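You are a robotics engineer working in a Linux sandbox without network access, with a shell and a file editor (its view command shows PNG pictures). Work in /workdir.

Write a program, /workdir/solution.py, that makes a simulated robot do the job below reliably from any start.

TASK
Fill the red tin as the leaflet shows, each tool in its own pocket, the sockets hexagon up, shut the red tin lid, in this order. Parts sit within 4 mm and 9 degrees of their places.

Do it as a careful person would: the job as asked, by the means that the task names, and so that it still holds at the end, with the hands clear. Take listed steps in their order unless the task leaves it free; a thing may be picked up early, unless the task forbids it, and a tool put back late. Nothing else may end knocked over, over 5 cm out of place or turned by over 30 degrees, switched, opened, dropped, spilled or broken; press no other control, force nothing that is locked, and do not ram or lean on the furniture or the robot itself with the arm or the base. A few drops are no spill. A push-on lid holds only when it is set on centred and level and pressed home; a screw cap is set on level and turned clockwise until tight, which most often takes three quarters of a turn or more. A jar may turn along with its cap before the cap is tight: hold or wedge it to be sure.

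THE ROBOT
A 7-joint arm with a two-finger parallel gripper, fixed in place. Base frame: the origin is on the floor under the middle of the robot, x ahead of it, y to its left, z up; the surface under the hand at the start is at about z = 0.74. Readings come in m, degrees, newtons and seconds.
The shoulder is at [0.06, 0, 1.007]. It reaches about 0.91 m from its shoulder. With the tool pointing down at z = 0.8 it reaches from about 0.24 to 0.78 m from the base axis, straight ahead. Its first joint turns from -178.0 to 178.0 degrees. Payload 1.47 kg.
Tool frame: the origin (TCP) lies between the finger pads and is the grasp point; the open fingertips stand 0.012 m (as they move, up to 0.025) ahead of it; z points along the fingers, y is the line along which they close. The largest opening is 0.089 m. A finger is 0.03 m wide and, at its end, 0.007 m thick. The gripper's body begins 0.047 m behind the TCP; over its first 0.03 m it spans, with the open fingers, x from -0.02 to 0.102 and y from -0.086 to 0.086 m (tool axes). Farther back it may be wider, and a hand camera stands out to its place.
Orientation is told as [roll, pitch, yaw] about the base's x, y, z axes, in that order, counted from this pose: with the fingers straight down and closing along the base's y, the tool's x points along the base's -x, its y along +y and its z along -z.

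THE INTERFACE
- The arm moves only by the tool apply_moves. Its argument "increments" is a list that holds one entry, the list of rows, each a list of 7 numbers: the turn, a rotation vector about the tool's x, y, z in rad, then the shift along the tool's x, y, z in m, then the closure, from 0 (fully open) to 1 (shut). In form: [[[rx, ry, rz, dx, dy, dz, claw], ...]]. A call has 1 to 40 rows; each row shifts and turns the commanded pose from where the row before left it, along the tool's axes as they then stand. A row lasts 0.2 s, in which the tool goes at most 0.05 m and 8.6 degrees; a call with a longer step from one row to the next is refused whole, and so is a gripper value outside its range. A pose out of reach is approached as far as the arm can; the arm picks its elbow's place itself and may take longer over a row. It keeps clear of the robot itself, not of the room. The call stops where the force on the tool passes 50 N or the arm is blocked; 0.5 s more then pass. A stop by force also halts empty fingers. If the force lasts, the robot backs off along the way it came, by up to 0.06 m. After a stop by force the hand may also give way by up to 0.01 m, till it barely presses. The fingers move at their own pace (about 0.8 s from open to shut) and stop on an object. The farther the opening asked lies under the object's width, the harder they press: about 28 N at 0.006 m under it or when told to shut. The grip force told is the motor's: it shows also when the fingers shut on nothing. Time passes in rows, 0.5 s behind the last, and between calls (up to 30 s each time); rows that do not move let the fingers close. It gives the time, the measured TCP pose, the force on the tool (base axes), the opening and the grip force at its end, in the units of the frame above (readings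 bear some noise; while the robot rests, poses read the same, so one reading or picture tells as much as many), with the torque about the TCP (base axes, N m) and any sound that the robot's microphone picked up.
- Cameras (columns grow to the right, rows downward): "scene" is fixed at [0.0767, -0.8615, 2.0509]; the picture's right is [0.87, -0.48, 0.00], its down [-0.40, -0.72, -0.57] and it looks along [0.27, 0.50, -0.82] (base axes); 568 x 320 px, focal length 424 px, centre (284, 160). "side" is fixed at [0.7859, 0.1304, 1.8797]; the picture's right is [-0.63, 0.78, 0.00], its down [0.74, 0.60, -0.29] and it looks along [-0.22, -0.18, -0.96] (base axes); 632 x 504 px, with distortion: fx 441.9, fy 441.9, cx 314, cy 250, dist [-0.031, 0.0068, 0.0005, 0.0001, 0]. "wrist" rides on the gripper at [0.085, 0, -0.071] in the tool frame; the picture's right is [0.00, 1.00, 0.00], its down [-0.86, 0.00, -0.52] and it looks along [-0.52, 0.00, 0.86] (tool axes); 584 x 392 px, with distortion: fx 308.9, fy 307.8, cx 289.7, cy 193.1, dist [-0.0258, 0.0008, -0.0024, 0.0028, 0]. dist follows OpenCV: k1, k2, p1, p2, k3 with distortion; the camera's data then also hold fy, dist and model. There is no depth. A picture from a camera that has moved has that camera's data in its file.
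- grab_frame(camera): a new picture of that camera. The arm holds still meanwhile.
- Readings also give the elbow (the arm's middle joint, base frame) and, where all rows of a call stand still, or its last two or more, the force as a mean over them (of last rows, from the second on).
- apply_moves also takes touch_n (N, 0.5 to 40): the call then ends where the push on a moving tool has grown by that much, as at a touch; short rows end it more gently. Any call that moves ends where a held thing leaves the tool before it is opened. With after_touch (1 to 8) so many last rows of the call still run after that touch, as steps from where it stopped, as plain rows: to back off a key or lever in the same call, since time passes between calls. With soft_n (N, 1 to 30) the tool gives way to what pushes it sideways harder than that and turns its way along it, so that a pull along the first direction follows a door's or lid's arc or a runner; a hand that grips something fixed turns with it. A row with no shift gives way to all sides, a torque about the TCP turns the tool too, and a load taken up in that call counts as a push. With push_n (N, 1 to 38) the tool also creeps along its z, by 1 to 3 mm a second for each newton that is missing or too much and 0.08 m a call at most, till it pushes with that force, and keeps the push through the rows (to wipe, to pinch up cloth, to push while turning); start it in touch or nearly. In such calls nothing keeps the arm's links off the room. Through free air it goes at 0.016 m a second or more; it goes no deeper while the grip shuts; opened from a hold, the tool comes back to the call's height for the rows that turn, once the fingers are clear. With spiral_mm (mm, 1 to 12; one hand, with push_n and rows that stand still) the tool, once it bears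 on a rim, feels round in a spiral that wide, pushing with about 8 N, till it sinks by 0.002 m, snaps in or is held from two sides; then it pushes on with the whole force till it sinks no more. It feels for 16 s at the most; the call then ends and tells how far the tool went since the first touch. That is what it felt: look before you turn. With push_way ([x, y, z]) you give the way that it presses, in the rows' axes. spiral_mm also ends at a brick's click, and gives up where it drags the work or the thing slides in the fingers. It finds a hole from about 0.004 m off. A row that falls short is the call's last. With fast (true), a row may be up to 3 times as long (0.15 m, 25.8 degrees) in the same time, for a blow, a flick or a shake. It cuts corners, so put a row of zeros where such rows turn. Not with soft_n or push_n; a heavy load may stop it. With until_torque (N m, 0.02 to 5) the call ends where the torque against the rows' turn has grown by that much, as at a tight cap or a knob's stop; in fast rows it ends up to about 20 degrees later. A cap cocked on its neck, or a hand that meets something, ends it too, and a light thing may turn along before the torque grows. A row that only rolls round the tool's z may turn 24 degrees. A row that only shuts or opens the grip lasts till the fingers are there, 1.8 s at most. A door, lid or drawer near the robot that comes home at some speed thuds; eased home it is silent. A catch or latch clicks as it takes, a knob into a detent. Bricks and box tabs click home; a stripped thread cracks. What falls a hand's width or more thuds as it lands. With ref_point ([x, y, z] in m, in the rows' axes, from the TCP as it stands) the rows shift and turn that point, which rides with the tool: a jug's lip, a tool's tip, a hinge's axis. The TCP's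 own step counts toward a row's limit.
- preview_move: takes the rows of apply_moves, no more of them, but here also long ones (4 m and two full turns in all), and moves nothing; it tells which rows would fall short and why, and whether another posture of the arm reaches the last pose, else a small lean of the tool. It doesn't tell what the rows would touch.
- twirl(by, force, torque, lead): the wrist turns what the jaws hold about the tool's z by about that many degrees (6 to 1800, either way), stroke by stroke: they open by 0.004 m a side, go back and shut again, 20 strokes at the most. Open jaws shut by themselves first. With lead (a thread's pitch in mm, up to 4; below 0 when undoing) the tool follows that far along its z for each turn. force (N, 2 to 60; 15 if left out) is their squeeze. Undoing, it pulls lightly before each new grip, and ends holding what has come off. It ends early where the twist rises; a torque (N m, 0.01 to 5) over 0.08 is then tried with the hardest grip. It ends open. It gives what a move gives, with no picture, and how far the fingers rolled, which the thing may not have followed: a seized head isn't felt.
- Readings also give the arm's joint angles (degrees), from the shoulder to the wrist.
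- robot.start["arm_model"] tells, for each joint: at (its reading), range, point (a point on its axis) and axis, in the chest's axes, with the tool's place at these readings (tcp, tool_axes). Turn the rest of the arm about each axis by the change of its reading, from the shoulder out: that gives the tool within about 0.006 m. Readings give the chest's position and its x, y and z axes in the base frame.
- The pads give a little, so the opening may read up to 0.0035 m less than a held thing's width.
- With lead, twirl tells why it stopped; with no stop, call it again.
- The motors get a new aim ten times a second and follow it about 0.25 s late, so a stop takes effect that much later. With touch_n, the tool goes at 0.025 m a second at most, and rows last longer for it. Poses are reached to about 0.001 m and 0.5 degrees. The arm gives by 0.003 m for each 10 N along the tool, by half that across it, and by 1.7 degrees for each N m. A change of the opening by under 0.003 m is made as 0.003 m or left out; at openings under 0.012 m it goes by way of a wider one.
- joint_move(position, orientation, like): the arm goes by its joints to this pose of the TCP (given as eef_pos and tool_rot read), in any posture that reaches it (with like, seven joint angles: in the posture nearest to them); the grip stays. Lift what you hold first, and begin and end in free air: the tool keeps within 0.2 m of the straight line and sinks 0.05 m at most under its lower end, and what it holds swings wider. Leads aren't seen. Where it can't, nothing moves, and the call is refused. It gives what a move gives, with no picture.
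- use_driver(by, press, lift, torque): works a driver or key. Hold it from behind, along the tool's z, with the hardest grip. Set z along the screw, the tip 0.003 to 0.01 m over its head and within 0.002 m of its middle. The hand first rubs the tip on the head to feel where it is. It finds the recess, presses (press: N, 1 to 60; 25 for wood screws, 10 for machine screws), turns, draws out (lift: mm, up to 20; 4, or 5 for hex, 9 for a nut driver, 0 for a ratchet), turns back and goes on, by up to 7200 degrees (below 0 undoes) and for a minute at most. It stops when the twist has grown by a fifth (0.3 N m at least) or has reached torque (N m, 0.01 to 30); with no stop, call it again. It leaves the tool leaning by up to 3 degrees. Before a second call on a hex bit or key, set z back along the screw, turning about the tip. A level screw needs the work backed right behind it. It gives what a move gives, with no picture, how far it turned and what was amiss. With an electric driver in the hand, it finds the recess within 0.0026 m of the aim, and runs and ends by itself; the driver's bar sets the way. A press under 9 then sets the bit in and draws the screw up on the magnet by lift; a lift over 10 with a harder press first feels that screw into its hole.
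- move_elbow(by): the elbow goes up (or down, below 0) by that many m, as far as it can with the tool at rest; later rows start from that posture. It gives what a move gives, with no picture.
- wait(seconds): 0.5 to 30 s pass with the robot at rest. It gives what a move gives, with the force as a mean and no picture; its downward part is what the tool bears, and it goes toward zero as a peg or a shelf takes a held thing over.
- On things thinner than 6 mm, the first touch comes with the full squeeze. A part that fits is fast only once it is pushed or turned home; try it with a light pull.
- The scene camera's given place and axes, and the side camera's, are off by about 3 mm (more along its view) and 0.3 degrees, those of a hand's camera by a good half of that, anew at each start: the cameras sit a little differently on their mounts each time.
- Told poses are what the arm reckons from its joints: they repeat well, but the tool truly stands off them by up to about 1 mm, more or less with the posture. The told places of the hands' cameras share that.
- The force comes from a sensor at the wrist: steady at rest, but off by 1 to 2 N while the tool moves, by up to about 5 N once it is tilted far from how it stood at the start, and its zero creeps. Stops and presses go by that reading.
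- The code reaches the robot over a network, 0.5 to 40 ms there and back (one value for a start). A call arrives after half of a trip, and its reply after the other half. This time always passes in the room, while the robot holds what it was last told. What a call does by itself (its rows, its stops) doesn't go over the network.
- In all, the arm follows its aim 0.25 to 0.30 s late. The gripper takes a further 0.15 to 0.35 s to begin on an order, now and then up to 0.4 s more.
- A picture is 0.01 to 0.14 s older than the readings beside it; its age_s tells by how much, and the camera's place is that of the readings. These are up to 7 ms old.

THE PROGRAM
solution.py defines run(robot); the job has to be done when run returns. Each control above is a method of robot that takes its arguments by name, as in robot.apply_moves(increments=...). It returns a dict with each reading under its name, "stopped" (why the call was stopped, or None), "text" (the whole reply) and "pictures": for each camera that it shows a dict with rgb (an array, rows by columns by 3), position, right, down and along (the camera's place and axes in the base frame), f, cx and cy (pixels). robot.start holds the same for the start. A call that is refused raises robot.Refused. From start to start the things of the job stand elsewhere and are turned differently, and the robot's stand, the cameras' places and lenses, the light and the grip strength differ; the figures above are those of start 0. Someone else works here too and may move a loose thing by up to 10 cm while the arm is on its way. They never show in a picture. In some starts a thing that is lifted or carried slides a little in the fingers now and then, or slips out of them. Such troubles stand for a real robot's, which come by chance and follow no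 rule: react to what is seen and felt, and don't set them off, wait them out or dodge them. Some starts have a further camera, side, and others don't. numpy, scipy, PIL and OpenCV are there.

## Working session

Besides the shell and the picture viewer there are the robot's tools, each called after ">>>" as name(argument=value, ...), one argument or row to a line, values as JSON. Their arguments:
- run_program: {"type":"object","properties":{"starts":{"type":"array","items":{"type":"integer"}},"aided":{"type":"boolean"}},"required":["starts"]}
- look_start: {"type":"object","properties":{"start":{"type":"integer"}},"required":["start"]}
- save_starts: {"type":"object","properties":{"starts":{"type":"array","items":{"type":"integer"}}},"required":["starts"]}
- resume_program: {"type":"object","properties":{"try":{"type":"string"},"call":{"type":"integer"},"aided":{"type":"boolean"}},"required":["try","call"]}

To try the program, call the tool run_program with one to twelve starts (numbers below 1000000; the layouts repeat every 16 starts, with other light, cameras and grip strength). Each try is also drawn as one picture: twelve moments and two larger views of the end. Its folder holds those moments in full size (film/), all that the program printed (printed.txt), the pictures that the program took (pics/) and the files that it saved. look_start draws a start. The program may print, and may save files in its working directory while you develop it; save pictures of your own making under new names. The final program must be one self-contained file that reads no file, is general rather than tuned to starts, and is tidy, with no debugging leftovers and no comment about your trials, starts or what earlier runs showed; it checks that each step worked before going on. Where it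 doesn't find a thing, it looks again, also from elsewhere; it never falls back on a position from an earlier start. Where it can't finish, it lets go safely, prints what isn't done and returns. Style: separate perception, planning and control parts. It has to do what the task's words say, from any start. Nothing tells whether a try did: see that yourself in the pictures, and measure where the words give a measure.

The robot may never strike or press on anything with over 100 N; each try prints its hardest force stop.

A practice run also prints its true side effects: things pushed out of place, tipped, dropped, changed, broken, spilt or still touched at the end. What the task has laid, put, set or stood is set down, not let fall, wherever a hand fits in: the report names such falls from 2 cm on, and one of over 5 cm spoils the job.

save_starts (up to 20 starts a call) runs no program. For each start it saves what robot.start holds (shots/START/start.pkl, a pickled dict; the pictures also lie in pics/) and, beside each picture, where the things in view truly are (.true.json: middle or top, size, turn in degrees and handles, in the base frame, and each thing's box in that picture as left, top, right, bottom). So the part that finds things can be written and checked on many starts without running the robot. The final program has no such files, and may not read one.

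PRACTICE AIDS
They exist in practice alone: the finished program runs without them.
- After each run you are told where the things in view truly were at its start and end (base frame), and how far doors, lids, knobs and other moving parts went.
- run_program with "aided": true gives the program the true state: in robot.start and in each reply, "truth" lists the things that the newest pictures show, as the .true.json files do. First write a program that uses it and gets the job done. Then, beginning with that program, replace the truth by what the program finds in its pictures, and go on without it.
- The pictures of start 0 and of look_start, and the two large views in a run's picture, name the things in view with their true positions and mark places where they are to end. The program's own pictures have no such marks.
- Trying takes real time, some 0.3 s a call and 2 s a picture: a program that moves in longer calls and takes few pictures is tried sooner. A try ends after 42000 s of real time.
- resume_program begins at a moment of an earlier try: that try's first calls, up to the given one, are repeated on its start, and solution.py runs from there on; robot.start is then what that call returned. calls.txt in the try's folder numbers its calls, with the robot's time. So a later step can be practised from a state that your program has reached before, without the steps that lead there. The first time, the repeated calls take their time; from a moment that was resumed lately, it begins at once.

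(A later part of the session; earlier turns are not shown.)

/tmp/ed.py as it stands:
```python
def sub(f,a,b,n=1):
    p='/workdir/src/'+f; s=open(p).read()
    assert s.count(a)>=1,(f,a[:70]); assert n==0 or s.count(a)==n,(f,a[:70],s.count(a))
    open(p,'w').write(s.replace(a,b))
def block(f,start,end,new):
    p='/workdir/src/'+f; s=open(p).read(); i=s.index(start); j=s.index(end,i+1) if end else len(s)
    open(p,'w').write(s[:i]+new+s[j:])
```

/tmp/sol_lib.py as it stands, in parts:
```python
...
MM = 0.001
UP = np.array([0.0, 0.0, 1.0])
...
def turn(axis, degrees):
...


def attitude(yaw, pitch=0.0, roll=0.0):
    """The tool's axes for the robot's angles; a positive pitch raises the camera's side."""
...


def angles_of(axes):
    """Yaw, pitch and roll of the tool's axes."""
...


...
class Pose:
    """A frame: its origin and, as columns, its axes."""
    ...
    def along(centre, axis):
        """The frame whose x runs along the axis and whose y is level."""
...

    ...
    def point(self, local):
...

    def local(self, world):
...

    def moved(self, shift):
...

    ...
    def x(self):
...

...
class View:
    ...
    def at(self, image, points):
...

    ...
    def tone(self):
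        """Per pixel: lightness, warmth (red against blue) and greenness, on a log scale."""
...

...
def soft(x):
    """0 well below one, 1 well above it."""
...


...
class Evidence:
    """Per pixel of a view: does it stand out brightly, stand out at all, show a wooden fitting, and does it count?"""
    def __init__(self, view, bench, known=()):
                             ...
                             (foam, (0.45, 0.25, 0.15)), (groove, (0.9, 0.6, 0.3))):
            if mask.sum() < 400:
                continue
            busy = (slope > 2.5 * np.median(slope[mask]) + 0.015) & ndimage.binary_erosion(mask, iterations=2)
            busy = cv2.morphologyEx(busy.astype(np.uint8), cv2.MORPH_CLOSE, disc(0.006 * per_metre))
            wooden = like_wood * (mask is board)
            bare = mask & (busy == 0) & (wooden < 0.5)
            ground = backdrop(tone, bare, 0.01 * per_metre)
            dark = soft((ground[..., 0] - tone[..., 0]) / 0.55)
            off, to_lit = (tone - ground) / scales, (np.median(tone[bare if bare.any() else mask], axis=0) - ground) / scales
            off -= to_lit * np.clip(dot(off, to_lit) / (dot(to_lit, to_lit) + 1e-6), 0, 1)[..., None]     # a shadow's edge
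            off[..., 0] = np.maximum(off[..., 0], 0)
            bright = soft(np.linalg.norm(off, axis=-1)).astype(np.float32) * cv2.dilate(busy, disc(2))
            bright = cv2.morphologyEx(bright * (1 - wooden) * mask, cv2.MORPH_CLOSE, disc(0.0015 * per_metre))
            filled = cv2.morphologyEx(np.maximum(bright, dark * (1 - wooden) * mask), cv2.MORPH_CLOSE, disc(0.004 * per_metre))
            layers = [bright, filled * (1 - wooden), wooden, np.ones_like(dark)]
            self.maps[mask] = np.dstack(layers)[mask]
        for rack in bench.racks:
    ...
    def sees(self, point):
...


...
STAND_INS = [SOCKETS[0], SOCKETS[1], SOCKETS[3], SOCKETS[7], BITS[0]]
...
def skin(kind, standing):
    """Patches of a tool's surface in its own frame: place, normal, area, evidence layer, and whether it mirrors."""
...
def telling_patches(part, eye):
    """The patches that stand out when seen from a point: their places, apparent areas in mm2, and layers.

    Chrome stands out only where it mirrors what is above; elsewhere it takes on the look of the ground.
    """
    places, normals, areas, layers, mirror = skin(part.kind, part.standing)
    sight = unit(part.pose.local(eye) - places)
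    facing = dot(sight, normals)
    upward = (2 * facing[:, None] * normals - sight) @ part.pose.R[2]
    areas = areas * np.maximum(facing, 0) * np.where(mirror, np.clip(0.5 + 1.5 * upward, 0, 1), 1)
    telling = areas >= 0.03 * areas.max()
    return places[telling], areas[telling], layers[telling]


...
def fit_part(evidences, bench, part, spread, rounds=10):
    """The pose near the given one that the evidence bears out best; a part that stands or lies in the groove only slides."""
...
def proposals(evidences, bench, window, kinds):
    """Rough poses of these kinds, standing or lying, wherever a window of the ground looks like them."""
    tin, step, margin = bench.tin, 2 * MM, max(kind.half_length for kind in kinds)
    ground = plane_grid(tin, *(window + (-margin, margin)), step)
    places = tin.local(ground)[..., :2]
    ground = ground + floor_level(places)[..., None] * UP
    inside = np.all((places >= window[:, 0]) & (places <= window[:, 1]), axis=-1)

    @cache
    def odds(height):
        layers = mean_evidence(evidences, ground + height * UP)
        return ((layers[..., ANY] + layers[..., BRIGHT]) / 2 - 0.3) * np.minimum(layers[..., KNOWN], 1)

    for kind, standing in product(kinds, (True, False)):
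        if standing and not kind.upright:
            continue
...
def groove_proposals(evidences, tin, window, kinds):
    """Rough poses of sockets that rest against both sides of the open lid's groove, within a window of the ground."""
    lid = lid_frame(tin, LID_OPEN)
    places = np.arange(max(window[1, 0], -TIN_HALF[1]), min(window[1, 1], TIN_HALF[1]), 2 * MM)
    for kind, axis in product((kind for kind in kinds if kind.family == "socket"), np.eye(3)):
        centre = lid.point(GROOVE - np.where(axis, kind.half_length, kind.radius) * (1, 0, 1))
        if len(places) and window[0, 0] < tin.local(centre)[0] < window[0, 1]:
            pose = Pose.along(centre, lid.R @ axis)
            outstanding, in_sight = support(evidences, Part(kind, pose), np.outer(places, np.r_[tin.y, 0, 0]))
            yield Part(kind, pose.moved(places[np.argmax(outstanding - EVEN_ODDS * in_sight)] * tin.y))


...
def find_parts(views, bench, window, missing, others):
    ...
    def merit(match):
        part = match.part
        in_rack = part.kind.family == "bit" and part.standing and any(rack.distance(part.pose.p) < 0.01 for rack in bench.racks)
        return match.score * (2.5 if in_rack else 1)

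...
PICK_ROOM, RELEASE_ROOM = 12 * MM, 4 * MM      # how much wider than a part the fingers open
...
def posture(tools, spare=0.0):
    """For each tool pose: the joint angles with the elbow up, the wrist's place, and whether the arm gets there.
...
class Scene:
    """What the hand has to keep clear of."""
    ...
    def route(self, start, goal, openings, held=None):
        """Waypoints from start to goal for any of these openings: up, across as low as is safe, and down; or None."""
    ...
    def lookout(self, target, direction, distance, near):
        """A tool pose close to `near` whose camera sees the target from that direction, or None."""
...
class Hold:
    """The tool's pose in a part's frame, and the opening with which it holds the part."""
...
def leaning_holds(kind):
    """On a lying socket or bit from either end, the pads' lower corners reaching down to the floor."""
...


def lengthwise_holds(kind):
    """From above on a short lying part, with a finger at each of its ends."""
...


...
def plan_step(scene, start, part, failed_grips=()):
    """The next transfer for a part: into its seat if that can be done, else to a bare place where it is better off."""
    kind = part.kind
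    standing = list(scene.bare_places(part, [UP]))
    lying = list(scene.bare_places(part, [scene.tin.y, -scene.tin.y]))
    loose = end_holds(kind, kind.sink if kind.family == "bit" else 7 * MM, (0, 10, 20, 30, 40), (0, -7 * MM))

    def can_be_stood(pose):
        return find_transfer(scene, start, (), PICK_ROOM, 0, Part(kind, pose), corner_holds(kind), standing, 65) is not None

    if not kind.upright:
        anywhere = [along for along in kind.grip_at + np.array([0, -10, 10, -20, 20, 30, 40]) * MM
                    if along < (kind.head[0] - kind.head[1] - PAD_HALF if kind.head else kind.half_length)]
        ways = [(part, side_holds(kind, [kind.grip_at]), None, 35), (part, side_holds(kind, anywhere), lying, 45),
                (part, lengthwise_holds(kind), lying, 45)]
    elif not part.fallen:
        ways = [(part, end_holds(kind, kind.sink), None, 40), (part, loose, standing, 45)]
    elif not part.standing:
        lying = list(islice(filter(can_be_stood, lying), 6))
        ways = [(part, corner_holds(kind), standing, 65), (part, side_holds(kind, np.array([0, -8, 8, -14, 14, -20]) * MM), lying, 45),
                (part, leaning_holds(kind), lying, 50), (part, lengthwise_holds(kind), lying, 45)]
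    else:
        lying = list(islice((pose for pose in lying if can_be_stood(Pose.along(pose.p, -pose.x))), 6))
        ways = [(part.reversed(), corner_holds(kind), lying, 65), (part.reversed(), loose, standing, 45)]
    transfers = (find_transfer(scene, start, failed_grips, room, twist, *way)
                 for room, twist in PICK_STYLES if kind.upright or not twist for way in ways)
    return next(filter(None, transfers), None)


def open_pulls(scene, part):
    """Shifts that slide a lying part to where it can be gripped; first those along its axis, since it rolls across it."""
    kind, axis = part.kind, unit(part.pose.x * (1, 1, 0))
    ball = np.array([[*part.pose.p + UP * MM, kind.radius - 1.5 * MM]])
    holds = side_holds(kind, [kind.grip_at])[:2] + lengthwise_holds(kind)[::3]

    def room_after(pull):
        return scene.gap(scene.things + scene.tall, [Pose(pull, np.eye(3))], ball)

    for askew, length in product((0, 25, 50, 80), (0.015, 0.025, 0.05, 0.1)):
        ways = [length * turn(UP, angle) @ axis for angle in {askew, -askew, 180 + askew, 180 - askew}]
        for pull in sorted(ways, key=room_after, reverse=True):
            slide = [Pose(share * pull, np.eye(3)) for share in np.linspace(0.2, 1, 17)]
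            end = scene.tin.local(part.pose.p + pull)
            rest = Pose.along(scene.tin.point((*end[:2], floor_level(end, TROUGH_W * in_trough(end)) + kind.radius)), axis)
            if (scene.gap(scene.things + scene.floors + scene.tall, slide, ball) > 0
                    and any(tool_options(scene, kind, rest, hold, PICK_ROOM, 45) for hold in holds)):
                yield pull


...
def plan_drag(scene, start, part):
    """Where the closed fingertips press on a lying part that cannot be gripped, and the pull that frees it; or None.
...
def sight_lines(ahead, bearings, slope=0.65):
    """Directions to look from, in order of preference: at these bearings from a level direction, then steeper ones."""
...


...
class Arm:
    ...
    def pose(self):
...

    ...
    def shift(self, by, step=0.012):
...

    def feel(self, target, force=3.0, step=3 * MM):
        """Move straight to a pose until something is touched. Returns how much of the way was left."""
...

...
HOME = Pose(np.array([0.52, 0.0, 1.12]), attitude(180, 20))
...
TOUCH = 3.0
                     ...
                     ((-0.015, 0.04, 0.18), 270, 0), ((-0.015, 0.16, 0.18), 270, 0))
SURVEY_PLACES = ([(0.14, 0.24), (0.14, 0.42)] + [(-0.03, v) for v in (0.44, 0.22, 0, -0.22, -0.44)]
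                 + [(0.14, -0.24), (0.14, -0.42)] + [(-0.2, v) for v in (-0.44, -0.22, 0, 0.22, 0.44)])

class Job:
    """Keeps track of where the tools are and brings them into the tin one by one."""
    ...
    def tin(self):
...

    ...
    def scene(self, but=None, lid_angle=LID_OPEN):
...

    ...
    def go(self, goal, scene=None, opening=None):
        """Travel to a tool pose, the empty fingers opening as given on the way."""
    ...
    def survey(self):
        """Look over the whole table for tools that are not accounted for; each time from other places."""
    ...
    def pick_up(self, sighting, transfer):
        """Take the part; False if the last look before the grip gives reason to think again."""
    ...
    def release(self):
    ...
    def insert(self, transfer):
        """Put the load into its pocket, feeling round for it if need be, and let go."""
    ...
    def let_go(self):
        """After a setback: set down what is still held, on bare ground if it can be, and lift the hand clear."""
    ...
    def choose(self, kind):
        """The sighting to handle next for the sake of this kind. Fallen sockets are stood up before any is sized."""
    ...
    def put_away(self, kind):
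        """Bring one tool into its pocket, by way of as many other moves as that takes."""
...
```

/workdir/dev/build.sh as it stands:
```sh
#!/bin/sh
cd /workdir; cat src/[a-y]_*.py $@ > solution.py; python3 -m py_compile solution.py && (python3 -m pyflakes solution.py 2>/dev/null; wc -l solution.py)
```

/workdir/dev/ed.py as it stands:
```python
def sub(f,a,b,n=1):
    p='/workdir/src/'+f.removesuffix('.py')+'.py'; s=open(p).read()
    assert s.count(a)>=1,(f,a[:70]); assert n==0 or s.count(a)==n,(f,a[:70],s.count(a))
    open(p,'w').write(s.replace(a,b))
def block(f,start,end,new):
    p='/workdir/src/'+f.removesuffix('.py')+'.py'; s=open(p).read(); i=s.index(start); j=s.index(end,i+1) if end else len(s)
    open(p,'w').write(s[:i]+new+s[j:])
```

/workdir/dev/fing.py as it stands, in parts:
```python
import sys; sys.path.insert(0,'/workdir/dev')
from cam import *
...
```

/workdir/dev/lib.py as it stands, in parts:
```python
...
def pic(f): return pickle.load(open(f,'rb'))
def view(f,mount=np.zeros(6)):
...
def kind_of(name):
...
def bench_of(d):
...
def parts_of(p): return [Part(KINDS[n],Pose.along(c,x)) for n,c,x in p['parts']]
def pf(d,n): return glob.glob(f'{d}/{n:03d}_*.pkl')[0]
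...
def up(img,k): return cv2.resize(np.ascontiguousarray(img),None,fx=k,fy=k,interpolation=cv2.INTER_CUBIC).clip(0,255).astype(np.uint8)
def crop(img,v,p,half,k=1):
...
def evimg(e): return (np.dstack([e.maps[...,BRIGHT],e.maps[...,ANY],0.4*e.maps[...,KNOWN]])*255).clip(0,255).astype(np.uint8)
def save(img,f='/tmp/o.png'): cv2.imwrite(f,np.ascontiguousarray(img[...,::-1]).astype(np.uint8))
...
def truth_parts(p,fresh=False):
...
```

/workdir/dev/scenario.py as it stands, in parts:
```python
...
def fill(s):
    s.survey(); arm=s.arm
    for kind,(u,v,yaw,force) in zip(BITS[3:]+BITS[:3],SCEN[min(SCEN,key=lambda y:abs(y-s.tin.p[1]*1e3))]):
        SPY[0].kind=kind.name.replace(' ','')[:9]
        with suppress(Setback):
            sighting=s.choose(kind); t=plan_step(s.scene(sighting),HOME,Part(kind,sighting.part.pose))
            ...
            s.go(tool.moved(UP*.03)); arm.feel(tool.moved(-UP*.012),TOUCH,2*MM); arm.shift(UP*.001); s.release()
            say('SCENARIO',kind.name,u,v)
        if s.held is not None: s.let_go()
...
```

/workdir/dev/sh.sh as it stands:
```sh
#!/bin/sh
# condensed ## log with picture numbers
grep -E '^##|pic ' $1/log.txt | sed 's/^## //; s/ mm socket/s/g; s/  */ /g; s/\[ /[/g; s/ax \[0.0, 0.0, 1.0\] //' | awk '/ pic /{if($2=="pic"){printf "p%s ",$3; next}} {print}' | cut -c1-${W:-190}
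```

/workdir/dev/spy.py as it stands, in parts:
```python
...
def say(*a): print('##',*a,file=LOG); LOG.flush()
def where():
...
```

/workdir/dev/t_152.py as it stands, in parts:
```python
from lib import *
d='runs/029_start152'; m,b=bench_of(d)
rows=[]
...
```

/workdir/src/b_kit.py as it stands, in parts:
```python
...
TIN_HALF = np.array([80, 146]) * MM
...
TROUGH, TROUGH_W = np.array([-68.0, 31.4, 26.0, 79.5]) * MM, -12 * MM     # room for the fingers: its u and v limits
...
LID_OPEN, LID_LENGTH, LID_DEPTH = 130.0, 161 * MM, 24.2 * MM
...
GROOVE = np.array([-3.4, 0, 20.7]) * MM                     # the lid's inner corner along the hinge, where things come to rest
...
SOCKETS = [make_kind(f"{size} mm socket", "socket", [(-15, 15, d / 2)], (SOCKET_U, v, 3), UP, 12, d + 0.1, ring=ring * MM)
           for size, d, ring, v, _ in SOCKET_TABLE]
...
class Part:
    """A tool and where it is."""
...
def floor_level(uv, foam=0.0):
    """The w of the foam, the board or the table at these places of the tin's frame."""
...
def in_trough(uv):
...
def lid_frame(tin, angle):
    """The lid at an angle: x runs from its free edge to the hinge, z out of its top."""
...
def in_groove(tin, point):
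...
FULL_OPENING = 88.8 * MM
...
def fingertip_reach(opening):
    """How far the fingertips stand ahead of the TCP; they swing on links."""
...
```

View /tmp/o.png

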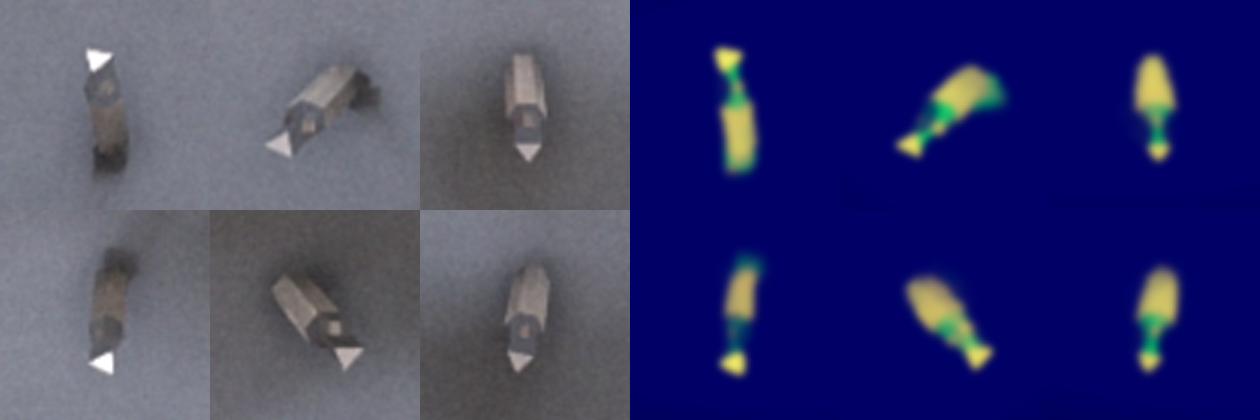

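```bash
cd /workdir; python3 dev/t_153.py >/dev/null; cp /tmp/o.png /tmp/o2.png
```

```text
(no output)
```

View /tmp/o2.png

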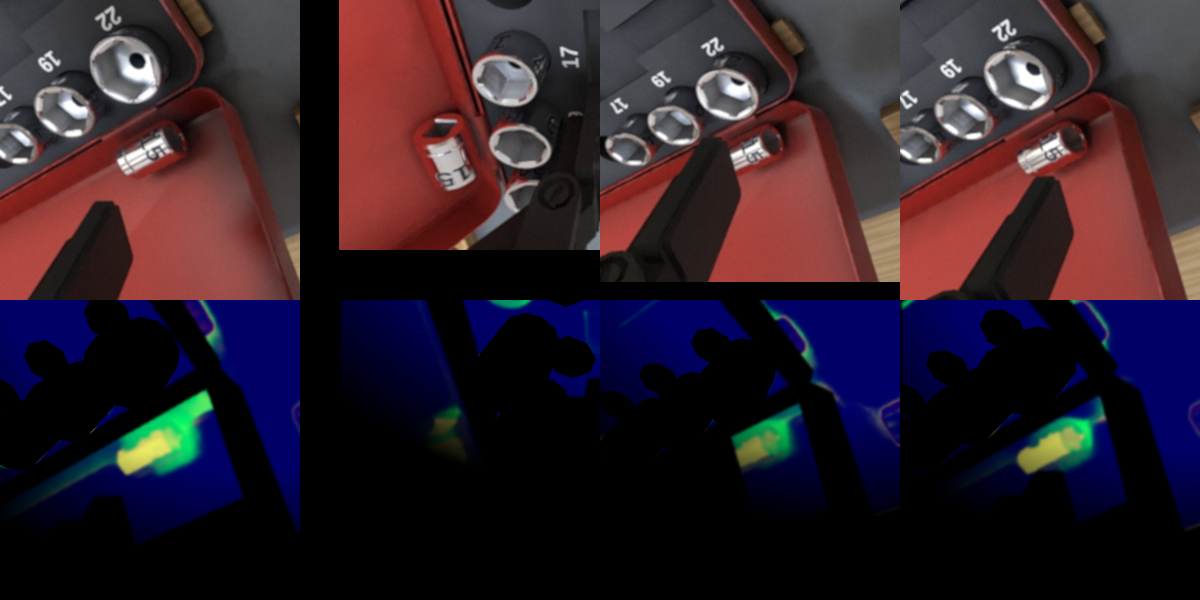

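```bash
cd /workdir; cat > /tmp/e.py <<'E'
import sys; sys.path.insert(0,'/workdir/dev')
from ed import *
sub('d_evidence','''            dark = soft((ground[..., 0] - tone[..., 0]) / 0.55)
''','''            dark = soft((ground[..., 0] - tone[..., 0]) / 0.55) * (mask is not groove)
''')
sub('e_parts','''    inside = np.all((places >= window[:, 0]) & (places <= window[:, 1]), axis=-1)
''','''    under_groove = np.all(np.abs(places - (TIN_HALF[0] + 0.02, 0)) < (0.025, TIN_HALF[1]), axis=-1)
    inside = np.all((places >= window[:, 0]) & (places <= window[:, 1]), axis=-1) & ~under_groove
''')
sub('e_parts','''        return match.score * (2.5 if in_rack else 1)''','''        return match.score * (2.5 if in_rack or in_groove(bench.tin, part.pose.p) else 1)''')
sub('s_job','''SURVEY_PLACES = ([(0.14, 0.24), (0.14, 0.42)] + [(-0.03, v) for v in (0.44, 0.22, 0, -0.22, -0.44)]
                 + [(0.14, -0.24), (0.14, -0.42)] + [(-0.2, v) for v in (-0.44, -0.22, 0, 0.22, 0.44)])''',
'''SURVEY_PLACES = [(0.14, 0.24), (0.14, 0.42), (-0.03, 0.44), (-0.03, 0.22), (0.04, 0.07), (0.04, -0.07), (-0.03, -0.22),
                 (-0.03, -0.44), (0.14, -0.24), (0.14, -0.42)] + [(-0.2, v) for v in (-0.44, -0.22, 0, 0.22, 0.44)]''')
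sub('p_planning','lengthwise_holds(kind)[::3]','lengthwise_holds(kind)[:28:3]')
E
python3 /tmp/e.py; python3 dev/t_153.py; cat > dev/t_gp.py <<'E'
from lib import *
d='runs/029_start153'; m,b=bench_of(d); lid=lid_frame(b.tin,LID_OPEN)
seated=[Part(k,b.tin@k.seat) for k in SOCKETS]
for kind,ax,v in [(SOCKETS[3],1,96),(SOCKETS[8],1,-50),(SOCKETS[0],1,0),(SOCKETS[5],1,122),(SOCKETS[5],0,30),(SOCKETS[5],2,30),(SOCKETS[1],0,100),(SOCKETS[1],2,-100)]:
    axis=np.eye(3)[ax]; part=Part(kind,Pose.along(lid.point(GROOVE+(0,v*MM,0)-np.where(axis,kind.half_length,kind.radius)*(1,0,1)),lid.R@axis))
    sc=Scene(b.tin,[p for p in seated if p.kind is not kind],b.fittings); t0=time.time()
    t=plan_step(sc,HOME,part)
    n=sum(sc.lookout(part.pose.p,dd,0.165,HOME) is not None for dd in sight_lines(part.pose.y,(0,90,180,270,45,135,225,315)))
    print(kind.name,ax,v,'looks',n,t and (angles_of(t.pick.R).round(),angles_of(t.place.R).round(),round(t.width*1e3),round(t.opening*1e3),(t.pick.local(part.pose.p)*1e3).round(1),t.goal.x.round(1)),round(time.time()-t0))
E
python3 dev/t_gp.py
```

```text
['007', '082', '121', '184', '201', '230', '368', '382', '396', '410']
/121_15mmsocke_survey.pkl 15 mm socket [97.72 97.29  7.07] [-0.  1.  0.] 197 0.67 1.8
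/184_15mmsocke_survey.pkl 11 mm socket [97.99 97.88  3.97] [-0.  1.  0.] 130 0.81 0.9
/184_15mmsocke_survey.pkl 11 mm socket [ 61.28 -55.81   3.  ] [0. 0. 1.] 65 0.74 0.9
/382_15mmsocke_survey.pkl 15 mm socket [97.72 97.71  7.07] [-0.  1.  0.] 115 0.7 0.9
15 mm socket 1 96 looks 14 (array([-180.,   17.,   -0.]), array([-180.,    0.,    0.]), 30, 42, array([ 0. ,  0. , 27.8]), array([-0.,  1.,  0.])) 1
10 mm socket 1 -50 looks 14 (array([14.,  0.,  0.]), array([ 0., -5.,  0.]), 30, 42, array([-10. ,  -0. ,  27.8]), array([-0.,  1.,  0.])) 3
22 mm socket 1 0 looks 14 (array([-180.,   17.,   -0.]), array([-180.,    0.,    0.]), 30, 42, array([ 6. ,  0. , 24.8]), array([-0.,  1.,  0.])) 1
13 mm socket 1 122 looks 15 None 6
13 mm socket 0 30 looks 14 None 3
13 mm socket 2 30 looks 14 None 3
19 mm socket 0 100 looks 13 None 3
19 mm socket 2 -100 looks 14 (array([18., 19.,  2.]), array([ 90., -22.,   0.]), 26, 38, array([-20.1,  -5.5,  26.7]), array([-0.,  1.,  0.])) 2
```

```bash
cd /workdir; cat > /tmp/e.py <<'E'
import sys; sys.path.insert(0,'/workdir/dev')
from ed import *
sub('p_planning','lengthwise_holds(kind)[:28:3]','lengthwise_holds(kind)[::3]')
sub('p_planning','''    elif not part.standing:
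        lying = list(islice(filter(can_be_stood, lying), 6))
''','''    elif part.pose.x[2] > -0.6:
        lying = list(islice(filter(can_be_stood, lying), 6))
''')
sub('p_planning','''(part, leaning_holds(kind), lying, 50), (part, lengthwise_holds(kind), lying, 45)]
''','''(part, leaning_holds(kind), lying, 50), (part, lengthwise_holds(kind), lying, 45)]
        ways += [(part, loose, standing, 45)] * (part.pose.x[2] > 0.6)
''')
sub('p_planning','''            rest = Pose.along(scene.tin.point((*end[:2], floor_level(end, TROUGH_W * in_trough(end)) + kind.radius)), axis)
''','''            if not in_groove(scene.tin, part.pose.p):
                end[2] = floor_level(end, TROUGH_W * in_trough(end)) + kind.radius
            rest = Pose.along(scene.tin.point(end), axis)
''')
E
python3 /tmp/e.py; cat > dev/t_gp.py <<'E'
from lib import *
for d in ('runs/029_start153','runs/029_start154','runs/029_start152'):
  m,b=bench_of(d); lid=lid_frame(b.tin,LID_OPEN)
  seated=[Part(k,b.tin@k.seat) for k in SOCKETS]; print(d,b.tin.p)
  for kind,ax,v in [(SOCKETS[8],1,-50),(SOCKETS[8],1,90),(SOCKETS[5],1,126),(SOCKETS[5],0,30),(SOCKETS[5],2,30),(SOCKETS[1],0,100),(SOCKETS[1],2,-100),(SOCKETS[8],0,-60),(SOCKETS[8],2,60)]:
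   out=[]
   for sg in (1,-1) if ax!=1 else (1,):
    axis=np.eye(3)[ax]; part=Part(kind,Pose.along(lid.point(GROOVE+(0,v*MM,0)-np.where(axis,kind.half_length,kind.radius)*(1,0,1)),sg*lid.R@axis))
    sc=Scene(b.tin,[p for p in seated[:SOCKETS.index(kind)]],b.fittings)
    t=plan_step(sc,HOME,part)
    if t is None:
        g=plan_drag(sc,HOME,part); out.append('NONE drag %s'%(g and (angles_of(g[0].R).round(),(g[1]*1e3).round()),))
    else: out.append('%s w%d o%d up%d'%(angles_of(t.pick.R).round(),t.width*1e3,t.opening*1e3,t.goal.x[2]))
   print(' ',kind.name[:2],'xyz'[ax],v,' | '.join(out))
E
python3 dev/t_gp.py 2>&1 | sed 's/array//g; s/  */ /g'
```

```text
runs/029_start153 [ 0.56 -0.13 0.77]
Traceback (most recent call last):
 File "/workdir/dev/t_gp.py", line 10, in <module>
 t=plan_step(sc,HOME,part)
 File "/tmp/sol_lib.py", line 1444, in plan_step
 ways += [(part, loose, standing, 45)] * (part.pose.x[2] > 0.6)
 ~~~~~~~~~~~~~~~~~~~~~~~~~~~~~~^~~~~~~~~~~~~~~~~~~~~~~~
TypeError: can't multiply sequence by non-int of type 'numpy.bool'
```

```bash
cd /workdir; cat > /tmp/e.py <<'E'
import sys; sys.path.insert(0,'/workdir/dev')
from ed import *
sub('p_planning','''        ways += [(part, loose, standing, 45)] * (part.pose.x[2] > 0.6)
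''','''        if part.pose.x[2] > 0.6:
            ways.append((part, loose, standing, 45))
''')
E
python3 /tmp/e.py; python3 dev/t_gp.py 2>&1 | sed 's/array//g; s/  */ /g'
```

```text
runs/029_start153 [ 0.56 -0.13 0.77]
 10 y -50 [14. 0. 0.] w30 o41 up0
 10 y 90 NONE drag None
 13 y 126 NONE drag None
 13 x 30 [-180. 20. 0.] w18 o30 up0 | [-180. 20. 0.] w18 o30 up1
 13 z 30 [-180. 20. 0.] w18 o30 up0 | [-180. 20. 0.] w18 o30 up1
 19 x 100 [-180. 20. 0.] w26 o38 up0 | [-180. 20. 0.] w26 o38 up1
 19 z -100 [-180. 20. 0.] w26 o38 up1 | [-180. 20. 0.] w26 o38 up1
 10 x -60 [-180. 20. 0.] w16 o28 up0 | [-180. 20. 0.] w16 o28 up1
 10 z 60 [-180. 20. 0.] w16 o28 up0 | [-180. 20. 0.] w16 o28 up1
runs/029_start154 [ 0.6 -0.13 0.77]
 10 y -50 [180. 25. -0.] w30 o41 up0
 10 y 90 NONE drag None
 13 y 126 NONE drag None
 13 x 30 [180. 20. -0.] w18 o30 up0 | [180. 20. -0.] w18 o30 up1
 13 z 30 [180. 20. -0.] w18 o30 up0 | [180. 20. -0.] w18 o30 up1
 19 x 100 [180. 20. -0.] w26 o38 up0 | [180. 20. -0.] w26 o38 up1
 19 z -100 [180. 20. -0.] w26 o38 up1 | [180. 20. -0.] w26 o38 up1
 10 x -60 [180. 20. -0.] w16 o28 up0 | [180. 20. -0.] w16 o28 up1
 10 z 60 [180. 20. -0.] w16 o28 up0 | [180. 20. -0.] w16 o28 up1
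runs/029_start152 [ 0.56 -0.23 0.77]
 10 y -50 [-180. 25. -0.] w30 o41 up0
 10 y 90 NONE drag (([-120., 0., 20.]), ([ 0., -100., 0.]))
 13 y 126 NONE drag (([-120., 0., 20.]), ([ 0., -100., 0.]))
 13 x 30 [ 0. -20. -0.] w18 o30 up0 | [-180. 20. 0.] w18 o30 up1
 13 z 30 [-180. 20. 0.] w18 o30 up0 | [-180. 20. 0.] w18 o30 up1
 19 x 100 [-180. 20. 0.] w26 o38 up0 | [-180. 20. 0.] w26 o38 up1
 19 z -100 [-180. 20. 0.] w26 o38 up1 | [-180. 20. 0.] w26 o38 up1
 10 x -60 [-180. 20. 0.] w16 o28 up0 | [-180. 20. 0.] w16 o28 up1
 10 z 60 [-180. 20. 0.] w16 o28 up0 | [-180. 20. 0.] w16 o28 up1
```

```bash
cd /workdir; cat > /tmp/e.py <<'E'
import sys; sys.path.insert(0,'/workdir/dev')
from ed import *
block('p_planning','def lengthwise_holds','def corner_holds','''def lengthwise_holds(kind):
    """From above on a short lying part, with a finger at each of its ends; a socket's broad ends allow shallow ones."""
    width, axes = 2 * kind.half_length, attitude(90)
    depths = [kind.radius - 1.5 * MM, 3.5 * MM] + ([0, -2.5 * MM, 3.2 * MM - kind.radius] if kind.family == "socket" else [])
    return [Hold(Pose(np.array([0, aside, fingertip_reach(width) - depth]), axes @ turn(UP, yaw)), width) for depth in depths
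            for aside in np.array([0, -6, 6, -10, 10, -12.5, 12.5]) * MM for yaw in (0, 180) if width + PICK_ROOM < FULL_OPENING]


''')
E
python3 /tmp/e.py; sed -i 's/for kind,ax,v in .*:/for kind,ax,v in [(SOCKETS[8],1,-50),(SOCKETS[8],1,90),(SOCKETS[8],1,110),(SOCKETS[7],1,40),(SOCKETS[5],1,126),(SOCKETS[5],1,100),(SOCKETS[1],1,126),(SOCKETS[6],1,-126)]:/' dev/t_gp.py; time python3 dev/t_gp.py 2>&1 | sed 's/array//g; s/  */ /g'
```

```text
runs/029_start153 [ 0.56 -0.13 0.77]
 10 y -50 [14. 0. 0.] w30 o41 up0
 10 y 90 NONE drag None
 10 y 110 NONE drag None
 11 y 40 [-180. 17. -0.] w30 o41 up0
 13 y 126 NONE drag (([-120., 0., 20.]), ([ 0., -50., 0.]))
 13 y 100 [-180. 17. -0.] w30 o41 up0
 19 y 126 NONE drag (([30., 0., 0.]), ([ 0., -15., 0.]))
 12 y -126 NONE drag (([15., 0., 0.]), ([-0., 15., 0.]))
runs/029_start154 [ 0.6 -0.13 0.77]
 10 y -50 [180. 25. -0.] w30 o41 up0
 10 y 90 NONE drag None
 10 y 110 NONE drag None
 11 y 40 [180. 17. 0.] w30 o41 up0
 13 y 126 NONE drag (([-120., 0., 20.]), ([ -0., -50., 0.]))
 13 y 100 [180. 17. 0.] w30 o41 up0
 19 y 126 NONE drag (([30., 0., 0.]), ([ -0., -15., 0.]))
 12 y -126 NONE drag (([15., 0., 0.]), ([ 0., 15., 0.]))
runs/029_start152 [ 0.56 -0.23 0.77]
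 10 y -50 [-180. 25. -0.] w30 o41 up0
 10 y 90 NONE drag (([-120., 0., 20.]), ([ 0., -50., 0.]))
 10 y 110 NONE drag (([30., 0., 0.]), ([ 0., -100., 0.]))
 11 y 40 [-180. 17. 0.] w30 o41 up0
 13 y 126 NONE drag (([-120., 0., 20.]), ([ 0., -50., 0.]))
 13 y 100 [-180. 17. 0.] w30 o41 up0
 19 y 126 [25. 0. 0.] w30 o48 up0
 12 y -126 NONE drag (([0., 0., 0.]), ([-0., 15., 0.]))
real	1m48.413s
user	1m47.827s
sys	0m0.086s
```

```bash
cd /workdir; cat > dev/scen_lid.py <<'E'

# ---- development: drop sockets into the open lid on purpose, then let the job fetch them
PIC_LIMIT=330
SCEN={0:[None,(84,60,0),(100,100,0),(97,20,1),None,(97,95,1),(82,-60,0),(97,118,1),(97,-40,1)],
      1:[(97,30,1),(100,-20,0),(83,90,0),None,(97,120,1),None,(100,60,0),(84,100,0),(97,70,1)]}
def fill(s):
    s.survey(); arm=s.arm
    for kind,spot in zip(SOCKETS,SCEN[int(s.tin.p[0]>0.58)]):
        SPY[0].kind=kind.name.replace(' ','')[:9]
        with suppress(Setback):
          if spot:
            u,v,flat=spot
            sighting=s.choose(kind); part=sighting.part if sighting.part.fallen else Part(kind,sighting.part.pose)
            t=plan_step(s.scene(sighting),HOME,part)
            if s.pick_up(sighting,t):
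                c=s.tin.point((u*MM,v*MM,(30 if flat else 26)*MM)); up=s.held.pose.x
                for y,pitch,roll in ([(90,58,0),(270,58,0),(90,50,0),(270,50,0)] if flat else [(180,22,0),(180,30,0),(90,0,0)]):
                    R=s.tin.R@attitude(y,pitch,roll); tool=Pose(c-R@s.held.pose.p,R)
                    if flat: tool=Pose(c,turn(s.tin.y,-30))@Pose(tool.p-c,tool.R)
                    if s.scene().route(arm.aim,tool.moved(UP*.02),[arm.opening],s.held) and posture([tool])[2][0]: break
                s.go(tool.moved(UP*.02)); arm.feel(tool,TOUCH,2*MM); arm.shift(UP*.001); s.release()
                say('SCENARIO',kind.name,spot)
        if s.held is not None: s.let_go()
        s.put_away(kind)
        if kind not in s.seated: say('SCENARIO FAILED',kind.name); break
Job.fill=fill
E
dev/build.sh dev/spy.py dev/scen_lid.py
```

```text
2194 solution.py
```

>>> run_program(
  starts=[153,154],
  aided=true,
)

```text
start 153: the program ran to its end; ended at 947 s after 481 calls; force stops 0; side effects: none; picture: runs/030_start153/film.png
truly, at the start (base frame, m): twenty-two millimetre chrome socket middle [0.726, 0.247, 0.755], turned 123.0 degrees; nineteen millimetre chrome socket middle [0.534, 0.144, 0.767], turned -84.0 degrees; seventeen millimetre chrome socket middle [0.559, 0.193, 0.767], turned -90.0 degrees; fifteen millimetre chrome socket middle [0.626, 0.039, 0.767], turned -102.0 degrees; fourteen millimetre chrome socket middle [0.458, 0.249, 0.755], turned 169.0 degrees; thirteen millimetre chrome socket middle [0.411, 0.107, 0.755], turned -35.0 degrees; twelve millimetre chrome socket middle [0.583, 0.237, 0.755], turned 147.0 degrees; eleven millimetre chrome socket middle [0.661, 0.084, 0.767], turned -19.0 degrees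; ten millimetre chrome socket middle [0.463, 0.286, 0.755], turned -146.0 degrees; red cross bit middle [0.692, 0.083, 0.769], turned -90.0 degrees; yellow hex bit middle [0.692, 0.203, 0.769], turned -90.0 degrees; green star bit middle [0.692, 0.113, 0.769], turned -90.0 degrees; blue flat bit middle [0.692, 0.053, 0.769], turned -90.0 degrees; orange square bit middle [0.692, 0.143, 0.769], turned -90.0 degrees; white triangle bit middle [0.692, 0.173, 0.769], turned -90.0 degrees; large knurled ratchet middle [0.581, -0.332, 0.771], turned 0.0 degrees
truly, at the end (base frame, m): twenty-two millimetre chrome socket middle [0.614, -0.012, 0.772], turned 124.0 degrees; nineteen millimetre chrome socket middle [0.655, -0.071, 0.781], turned -75.0 degrees; seventeen millimetre chrome socket middle [0.559, 0.193, 0.767], turned -90.0 degrees; fifteen millimetre chrome socket middle [0.626, 0.039, 0.767], turned -102.0 degrees; fourteen millimetre chrome socket middle [0.458, 0.249, 0.755], turned 169.0 degrees; thirteen millimetre chrome socket middle [0.411, 0.107, 0.755], turned -35.0 degrees; twelve millimetre chrome socket middle [0.583, 0.237, 0.755], turned 147.0 degrees; eleven millimetre chrome socket middle [0.661, 0.084, 0.767], turned -19.0 degrees; ten millimetre chrome socket middle [0.463, 0.286, 0.755], turned -146.0 degrees; red cross bit middle [0.692, 0.083, 0.769], turned -90.0 degrees; yellow hex bit middle [0.692, 0.203, 0.769], turned -90.0 degrees; green star bit middle [0.692, 0.113, 0.769], turned -90.0 degrees; blue flat bit middle [0.692, 0.053, 0.769], turned -90.0 degrees; orange square bit middle [0.692, 0.143, 0.769], turned -90.0 degrees; white triangle bit middle [0.692, 0.173, 0.769], turned -90.0 degrees; large knurled ratchet middle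 [0.581, -0.332, 0.771], turned 0.0 degrees
truly, parts that move: red tin lid turns from 0 (shut) to 130 (open) degrees: 130 at the start, 130 to 130 on the way, 130 at the end
Not in the tin: 19 mm socket, 17 mm socket, 15 mm socket, 14 mm socket, 13 mm socket, 12 mm socket, 11 mm socket, 10 mm socket, red bit, yellow bit, green bit, blue bit, orange bit, white bit, large ratchet, small ratchet, long extension, short extension
The lid is not shut.

start 154: the program ran to its end; ended at 1372 s after 743 calls; force stops 0; side effects: none; picture: runs/030_start154/film.png
truly, at the start (base frame, m): twenty-two millimetre chrome socket middle [0.782, 0.161, 0.767], turned 140.0 degrees; nineteen millimetre chrome socket middle [0.508, 0.071, 0.767], turned 72.0 degrees; seventeen millimetre chrome socket middle [0.609, 0.193, 0.767], turned -90.0 degrees; fifteen millimetre chrome socket middle [0.786, 0.077, 0.767], turned -44.0 degrees; fourteen millimetre chrome socket middle [0.547, 0.241, 0.755], turned 107.0 degrees; thirteen millimetre chrome socket middle [0.597, 0.043, 0.767], turned 118.0 degrees; twelve millimetre chrome socket middle [0.707, 0.165, 0.767], turned 88.0 degrees; eleven millimetre chrome socket middle [0.62, 0.084, 0.767], turned 5.0 degrees; ten millimetre chrome socket middle [0.476, 0.133, 0.755], turned -29.0 degrees; red cross bit middle [0.742, 0.083, 0.769], turned -90.0 degrees; yellow hex bit middle [0.742, 0.203, 0.769], turned -90.0 degrees; green star bit middle [0.742, 0.113, 0.769], turned -90.0 degrees; blue flat bit middle [0.742, 0.053, 0.769], turned -90.0 degrees; orange square bit middle [0.742, 0.143, 0.769], turned -90.0 degrees; white triangle bit middle [0.742, 0.173, 0.769], turned -90.0 degrees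; large knurled ratchet middle [0.631, -0.332, 0.771], turned 0.0 degrees
truly, at the end (base frame, m): twenty-two millimetre chrome socket middle [0.663, -0.012, 0.772], turned 111.0 degrees; nineteen millimetre chrome socket middle [0.663, -0.05, 0.772], turned -129.0 degrees; seventeen millimetre chrome socket middle [0.663, -0.085, 0.772], turned -74.0 degrees; fifteen millimetre chrome socket middle [0.664, -0.117, 0.772], turned -74.0 degrees; fourteen millimetre chrome socket middle [0.663, -0.147, 0.772], turned 107.0 degrees; thirteen millimetre chrome socket middle [0.663, -0.177, 0.772], turned 118.0 degrees; twelve millimetre chrome socket middle [0.699, -0.07, 0.777], turned 99.0 degrees; eleven millimetre chrome socket middle [0.62, 0.084, 0.767], turned 5.0 degrees; ten millimetre chrome socket middle [0.476, 0.133, 0.755], turned -29.0 degrees; large knurled ratchet middle [0.631, -0.332, 0.771], turned 0.0 degrees; small knurled ratchet middle [0.619, -0.384, 0.772], turned 0.0 degrees; long chrome extension middle [0.617, -0.426, 0.765], turned 0.0 degrees; short chrome extension middle [0.597, -0.538, 0.747], turned -22.0 degrees; red tin lid middle [0.753, -0.132, 0.822], turned to 130.0 degrees (shut 0.0, open 130.0); red tin middle [0.605, -0.132, 0.762], turned -90.0 degrees; grey work board middle [0.667, -0.132, 0.752], turned -90.0 degrees
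truly, parts that move: red tin lid turns from 0 (shut) to 130 (open) degrees: 130 at the start, 130 to 130 on the way, 130 at the end
Not in the tin: 12 mm socket, 11 mm socket, 10 mm socket, red bit, yellow bit, green bit, blue bit, orange bit, white bit, large ratchet, small ratchet, long extension, short extension
The lid is not shut.
```

```bash
cd /workdir; for s in 153 154; do echo == $s; W=260 dev/sh.sh runs/030_start$s | sed 's/\(p[0-9]* \)\(p[0-9]* \)*/\1/; s/rough:.*//' | awk '/SCENARIO/{f=4} f>0&&!/survey|lower|relocate|confirm/{print; f--} /SETBACK|NOPLAN|DRAG|FAILED/{if(f<=0)print}' | cut -c1-175| head -32; done
```

```text
== 153
SETBACK 22mmsocke the tool is no longer where it was seen call 115 pic 49 ['pick_up', 'carry_out', 'put_away', '_put2']
SCENARIO 19s (84, 60, 0)
p91 study 4 views 19s [97.4 62.1 10.4] ax [-0.0, 1.0, 0.0] | true 19s e [-1.1 -1. -1.7] yaw -83.0 tilt 40 
plan_step VIA 19s pick [-180. 17. -0.] place [-180. 0. 0.] w 30.0 o 42.0 goal [30. 220. -4.2] 
SETBACK 19mmsocke the fingers did not close on the tool as they should call 267 pic 95 ['pick_up', 'carry_out', 'put_away', '_put2']
SETBACK 19mmsocke the fingers did not close on the tool as they should call 267 pic 95 ['pick_up', 'carry_out', 'put_away', '_put2']
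SETBACK 19mmsocke the fingers did not close on the tool as they should call 287 pic 100 ['pick_up', 'carry_out', 'put_away', '_put2']
plan_drag DRAG 19s [97.4 57.1 10.4] ax [0.0, -1.0, -0.0] | true 19s e [-2.1 -2. -1.7] yaw -79.0 tilt 40 tool [30. 0. 0.] pull [-0. 15. 0.] 
SETBACK 19mmsocke the fingers did not close on the tool as they should call 329 pic 109 ['pick_up', 'carry_out', 'put_away', '_put2']
SETBACK 19mmsocke the fingers did not close on the tool as they should call 351 pic 114 ['pick_up', 'carry_out', 'put_away', '_put2']
plan_drag DRAG 19s [97.4 44.6 10.4] ax [0.0, -1.0, -0.0] | true 19s e [-2.1 1.5 -1.7] yaw -12.0 tilt 40 tool [30. 0. 0.] pull [-0. 15. 0.] 
SETBACK 19mmsocke the fingers did not close on the tool as they should call 388 pic 123 ['pick_up', 'carry_out', 'put_away', '_put2']
SETBACK 19mmsocke the fingers did not close on the tool as they should call 407 pic 128 ['pick_up', 'carry_out', 'put_away', '_put2']
plan_drag DRAG 19s [97.4 58.7 10.4] ax [0.0, -1.0, -0.0] | true 19s e [-2.1 -1.4 -1.7] yaw -82.0 tilt 40 tool [30. 0. 0.] pull [-0. 15. 0.] 
SETBACK 19mmsocke the fingers did not close on the tool as they should call 441 pic 137 ['pick_up', 'carry_out', 'put_away', '_put2']
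SETBACK 19mmsocke the fingers did not close on the tool as they should call 464 pic 142 ['pick_up', 'carry_out', 'put_away', '_put2']
plan_drag DRAG 19s [97.4 58.7 10.4] ax [0.0, -1.0, -0.0] | true 19s e [-2.1 -1.4 -1.7] yaw -75.0 tilt 40 tool [30. 0. 0.] pull [-0. 15. 0.] 
SCENARIO FAILED 19s
CPU 125
END 481 calls 146 pics 947.5 s
== 154
SETBACK 22mmsocke there is no clear way for the arm call 127 pic 49 ['go', 'fill', 'run', 'run']
SCENARIO 19s (100, -20, 0)
p73 study 4 views 22s [97.3 -19.9 13. ] ax [0.64, -0.0, 0.77] | true 19s e [-0.1 -0.6 1.2] yaw 158.0 tilt 50 
plan_step VIA 22s pick [180. 20. -0.] place [-120. 60. 0.] w 29.8 o 41.8 goal [-150. -140. -14.3] 
p78 study 3 views 19s [-149.6 -140.1 -16.6] ax [-0.49, -0.87, 0.0] | true 19s e [1. -0.7 -0.5] yaw 150.0 tilt 90 
SCENARIO 17s (83, 90, 0)
p105 study 4 views 15s [100.5 91.4 10.4] ax [0.64, -0.0, 0.77] | true 17s e [0.1 -0.2 -0.5] yaw 1.0 tilt 40 
plan_step VIA 15s pick [180. 20. -0.] place [120. 60. 0.] w 21.5 o 33.5 goal [-30. 240. -2.3] 
p110 study 3 views 17s [-30. 240.6 -2.3] | true 17s e [-0.4 -0. -0.2] yaw -59.0 tilt 0 21.3/0.2 21.3/0.4 21.7/0.1 
SETBACK 14mmsocke there is no clear way for the arm call 420 pic 124 ['go', 'fill', 'run', 'run']
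SCENARIO 12s (100, 60, 0)
SETBACK 12mmsocke there is no clear way for the arm call 531 pic 151 ['go', 'look_at', 'look_closely', 'study']
p152 study 4 views short extension [-7.6 -406.5 -21.9] ax [-0.93, 0.37, 0.07] | true short extension e [-0.1 -0.1 0.2] yaw -22.0 tilt 4 
p156 study 4 views long extension [11.5 -294.7 -4.1] ax [-1.0, 0.0, -0.01] | true long extension e [-0.9 -0.4 0. ] yaw 0.0 tilt 6 
SCENARIO FAILED 12s
CPU 153
END 743 calls 233 pics 1372.3 s
```

```bash
cd /workdir; cat > /tmp/e.py <<'E'
import sys; sys.path.insert(0,'/workdir/dev')
from ed import *
sub('e_parts','skin(part.kind, part.standing)','skin(part.kind, abs(part.pose.x[2]) > 0.6)')
sub('e_parts','if kind.family == "socket"), np.eye(3)):','if kind.family == "socket"), -np.eye(3)):')
E
python3 /tmp/e.py; cat > dev/t_g2.py <<'E'
from lib import *
def show(d,ns,kind,crop_=60):
    m,b=bench_of(d); P=truth_parts(pic(pf(d,ns[-1])))[kind].pose.p; parts=[q for q in parts_of(pic(pf(d,ns[0]))) if np.linalg.norm(q.pose.p-P)>.015]
    t=[t for n,t in pic(pf(d,ns[-1]))['truth'].items() if kind_of(n) is kind][0]
    print(d,b.tin.local(P)*1e3,lid_frame(b.tin,130).local(P)*1e3,t['tilt'])
    V=[view(pf(d,n),m) for n in ns]; E=[Evidence(v,b,parts) for v in V]
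    w=b.tin.local(P)[:2,None]+(-.016,.016)
    for p in groove_proposals(E,b.tin,w,STAND_INS):
        x=fit_part(E,b,p,3.5*MM); print('  ',p.kind.name[:2],p.pose.x.round(1),'%.0f q%.2f v%.1f'%(x.score,x.quality,x.views),end=';\n' if p.pose.x[0]<-.5 else ';')
    E=[e for e in E if e.sees(P) and e.view.at(e.view.free,P[None])[0]>.5 and np.linalg.norm(e.view.camera.p-P)<.32][:3]
    return np.hstack([crop(up(e.view.rgb,2),e.view,P,50,2) for e in E]+[crop(up(evimg(e),2),e.view,P,50,2) for e in E]+[np.zeros((200,400,3),np.uint8)]*(3-len(E)))
sv=[int(f.split('/')[-1][:3]) for f in sorted(glob.glob('runs/030_start154/*12mm*survey.pkl'))][:15]
save(np.vstack([show('runs/030_start154',sv,SOCKETS[6]),show('runs/030_start153',[91,92,93,94],SOCKETS[1]),show('runs/030_start154',[73,74,75,76],SOCKETS[1]),show('runs/030_start154',[105,106,107,108],SOCKETS[2])]))
E
python3 dev/t_g2.py | sed 's/  */ /g'
```

```text
runs/030_start154 [94.4 61.66 7.87] [-12.57 61.66 6.94] 50
 22 [ 0.6 -0. 0.8] -332 q0.08 v1.7; 22 [-0. -1. 0.] -362 q0.08 v1.7; 22 [-0.8 0. 0.6] -225 q0.18 v1.4;
 19 [ 0.6 -0. 0.8] -276 q0.07 v1.8; 19 [-0. -1. 0.] -327 q0.08 v1.8; 19 [-0.8 0. 0.6] -152 q0.22 v1.4;
 15 [ 0.6 -0. 0.8] -198 q0.07 v1.9; 15 [-0. -1. 0.] -274 q0.08 v1.8; 15 [-0.8 0. 0.6] -76 q0.28 v1.4;
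 11 [ 0.6 -0. 0.8] -138 q0.07 v2.0; 11 [-0. -1. 0.] -226 q0.07 v1.8; 11 [-0.8 0. 0.6] -21 q0.36 v1.3;
runs/030_start153 [98.53 63.08 12.06] [-18.44 63.08 7.41] 40
 22 [0.6 0. 0.8] 223 q0.62 v2.0; 22 [ 0. -1. 0.] 151 q0.55 v1.9; 22 [-0.8 -0. 0.6] 184 q0.59 v1.6;
 19 [0.6 0. 0.8] 253 q0.68 v2.2; 19 [ 0. -1. 0.] 194 q0.62 v1.8; 19 [-0.8 -0. 0.6] 180 q0.64 v1.5;
 15 [0.6 0. 0.8] 223 q0.72 v2.5; 15 [ 0. -1. 0.] 207 q0.70 v1.7; 15 [-0.8 -0. 0.6] 139 q0.69 v1.3;
 11 [0.6 0. 0.8] 158 q0.72 v2.7; 11 [ 0. -1. 0.] 167 q0.73 v1.5; 11 [-0.8 -0. 0.6] 102 q0.74 v1.2;
runs/030_start154 [ 97.41 -19.34 11.87] [-17.58 -19.34 6.67] 50
 22 [ 0.6 -0. 0.8] -189 q0.32 v3.3; 22 [-0. -1. 0.] -82 q0.38 v3.2; 22 [-0.8 0. 0.6] 168 q0.51 v2.8;
 19 [ 0.6 -0. 0.8] -143 q0.33 v3.6; 19 [-0. -1. 0.] -35 q0.40 v3.3; 19 [-0.8 0. 0.6] 318 q0.64 v2.7;
 15 [ 0.6 -0. 0.8] -98 q0.34 v4.2; 15 [-0. -1. 0.] 4 q0.42 v3.4; 15 [-0.8 0. 0.6] 212 q0.63 v2.6;
 11 [ 0.6 -0. 0.8] -66 q0.35 v4.9; 11 [-0. -1. 0.] -0 q0.42 v3.4; 11 [-0.8 0. 0.6] 104 q0.58 v2.4;
runs/030_start154 [100.39 91.66 10.87] [-18.73 91.66 9.6 ] 40
 22 [ 0.6 -0. 0.8] 356 q0.63 v3.1; 22 [-0. -1. 0.] 194 q0.53 v2.9; 22 [-0.8 0. 0.6] 223 q0.54 v2.7;
 19 [ 0.6 -0. 0.8] 406 q0.69 v3.4; 19 [-0. -1. 0.] 230 q0.56 v3.1; 19 [-0.8 0. 0.6] 202 q0.56 v2.7;
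 15 [ 0.6 -0. 0.8] 410 q0.76 v4.0; 15 [-0. -1. 0.] 237 q0.58 v3.3; 15 [-0.8 0. 0.6] 172 q0.59 v2.6;
 11 [ 0.6 -0. 0.8] 336 q0.78 v4.8; 11 [-0. -1. 0.] 204 q0.59 v3.4; 11 [-0.8 0. 0.6] 128 q0.62 v2.4;
```

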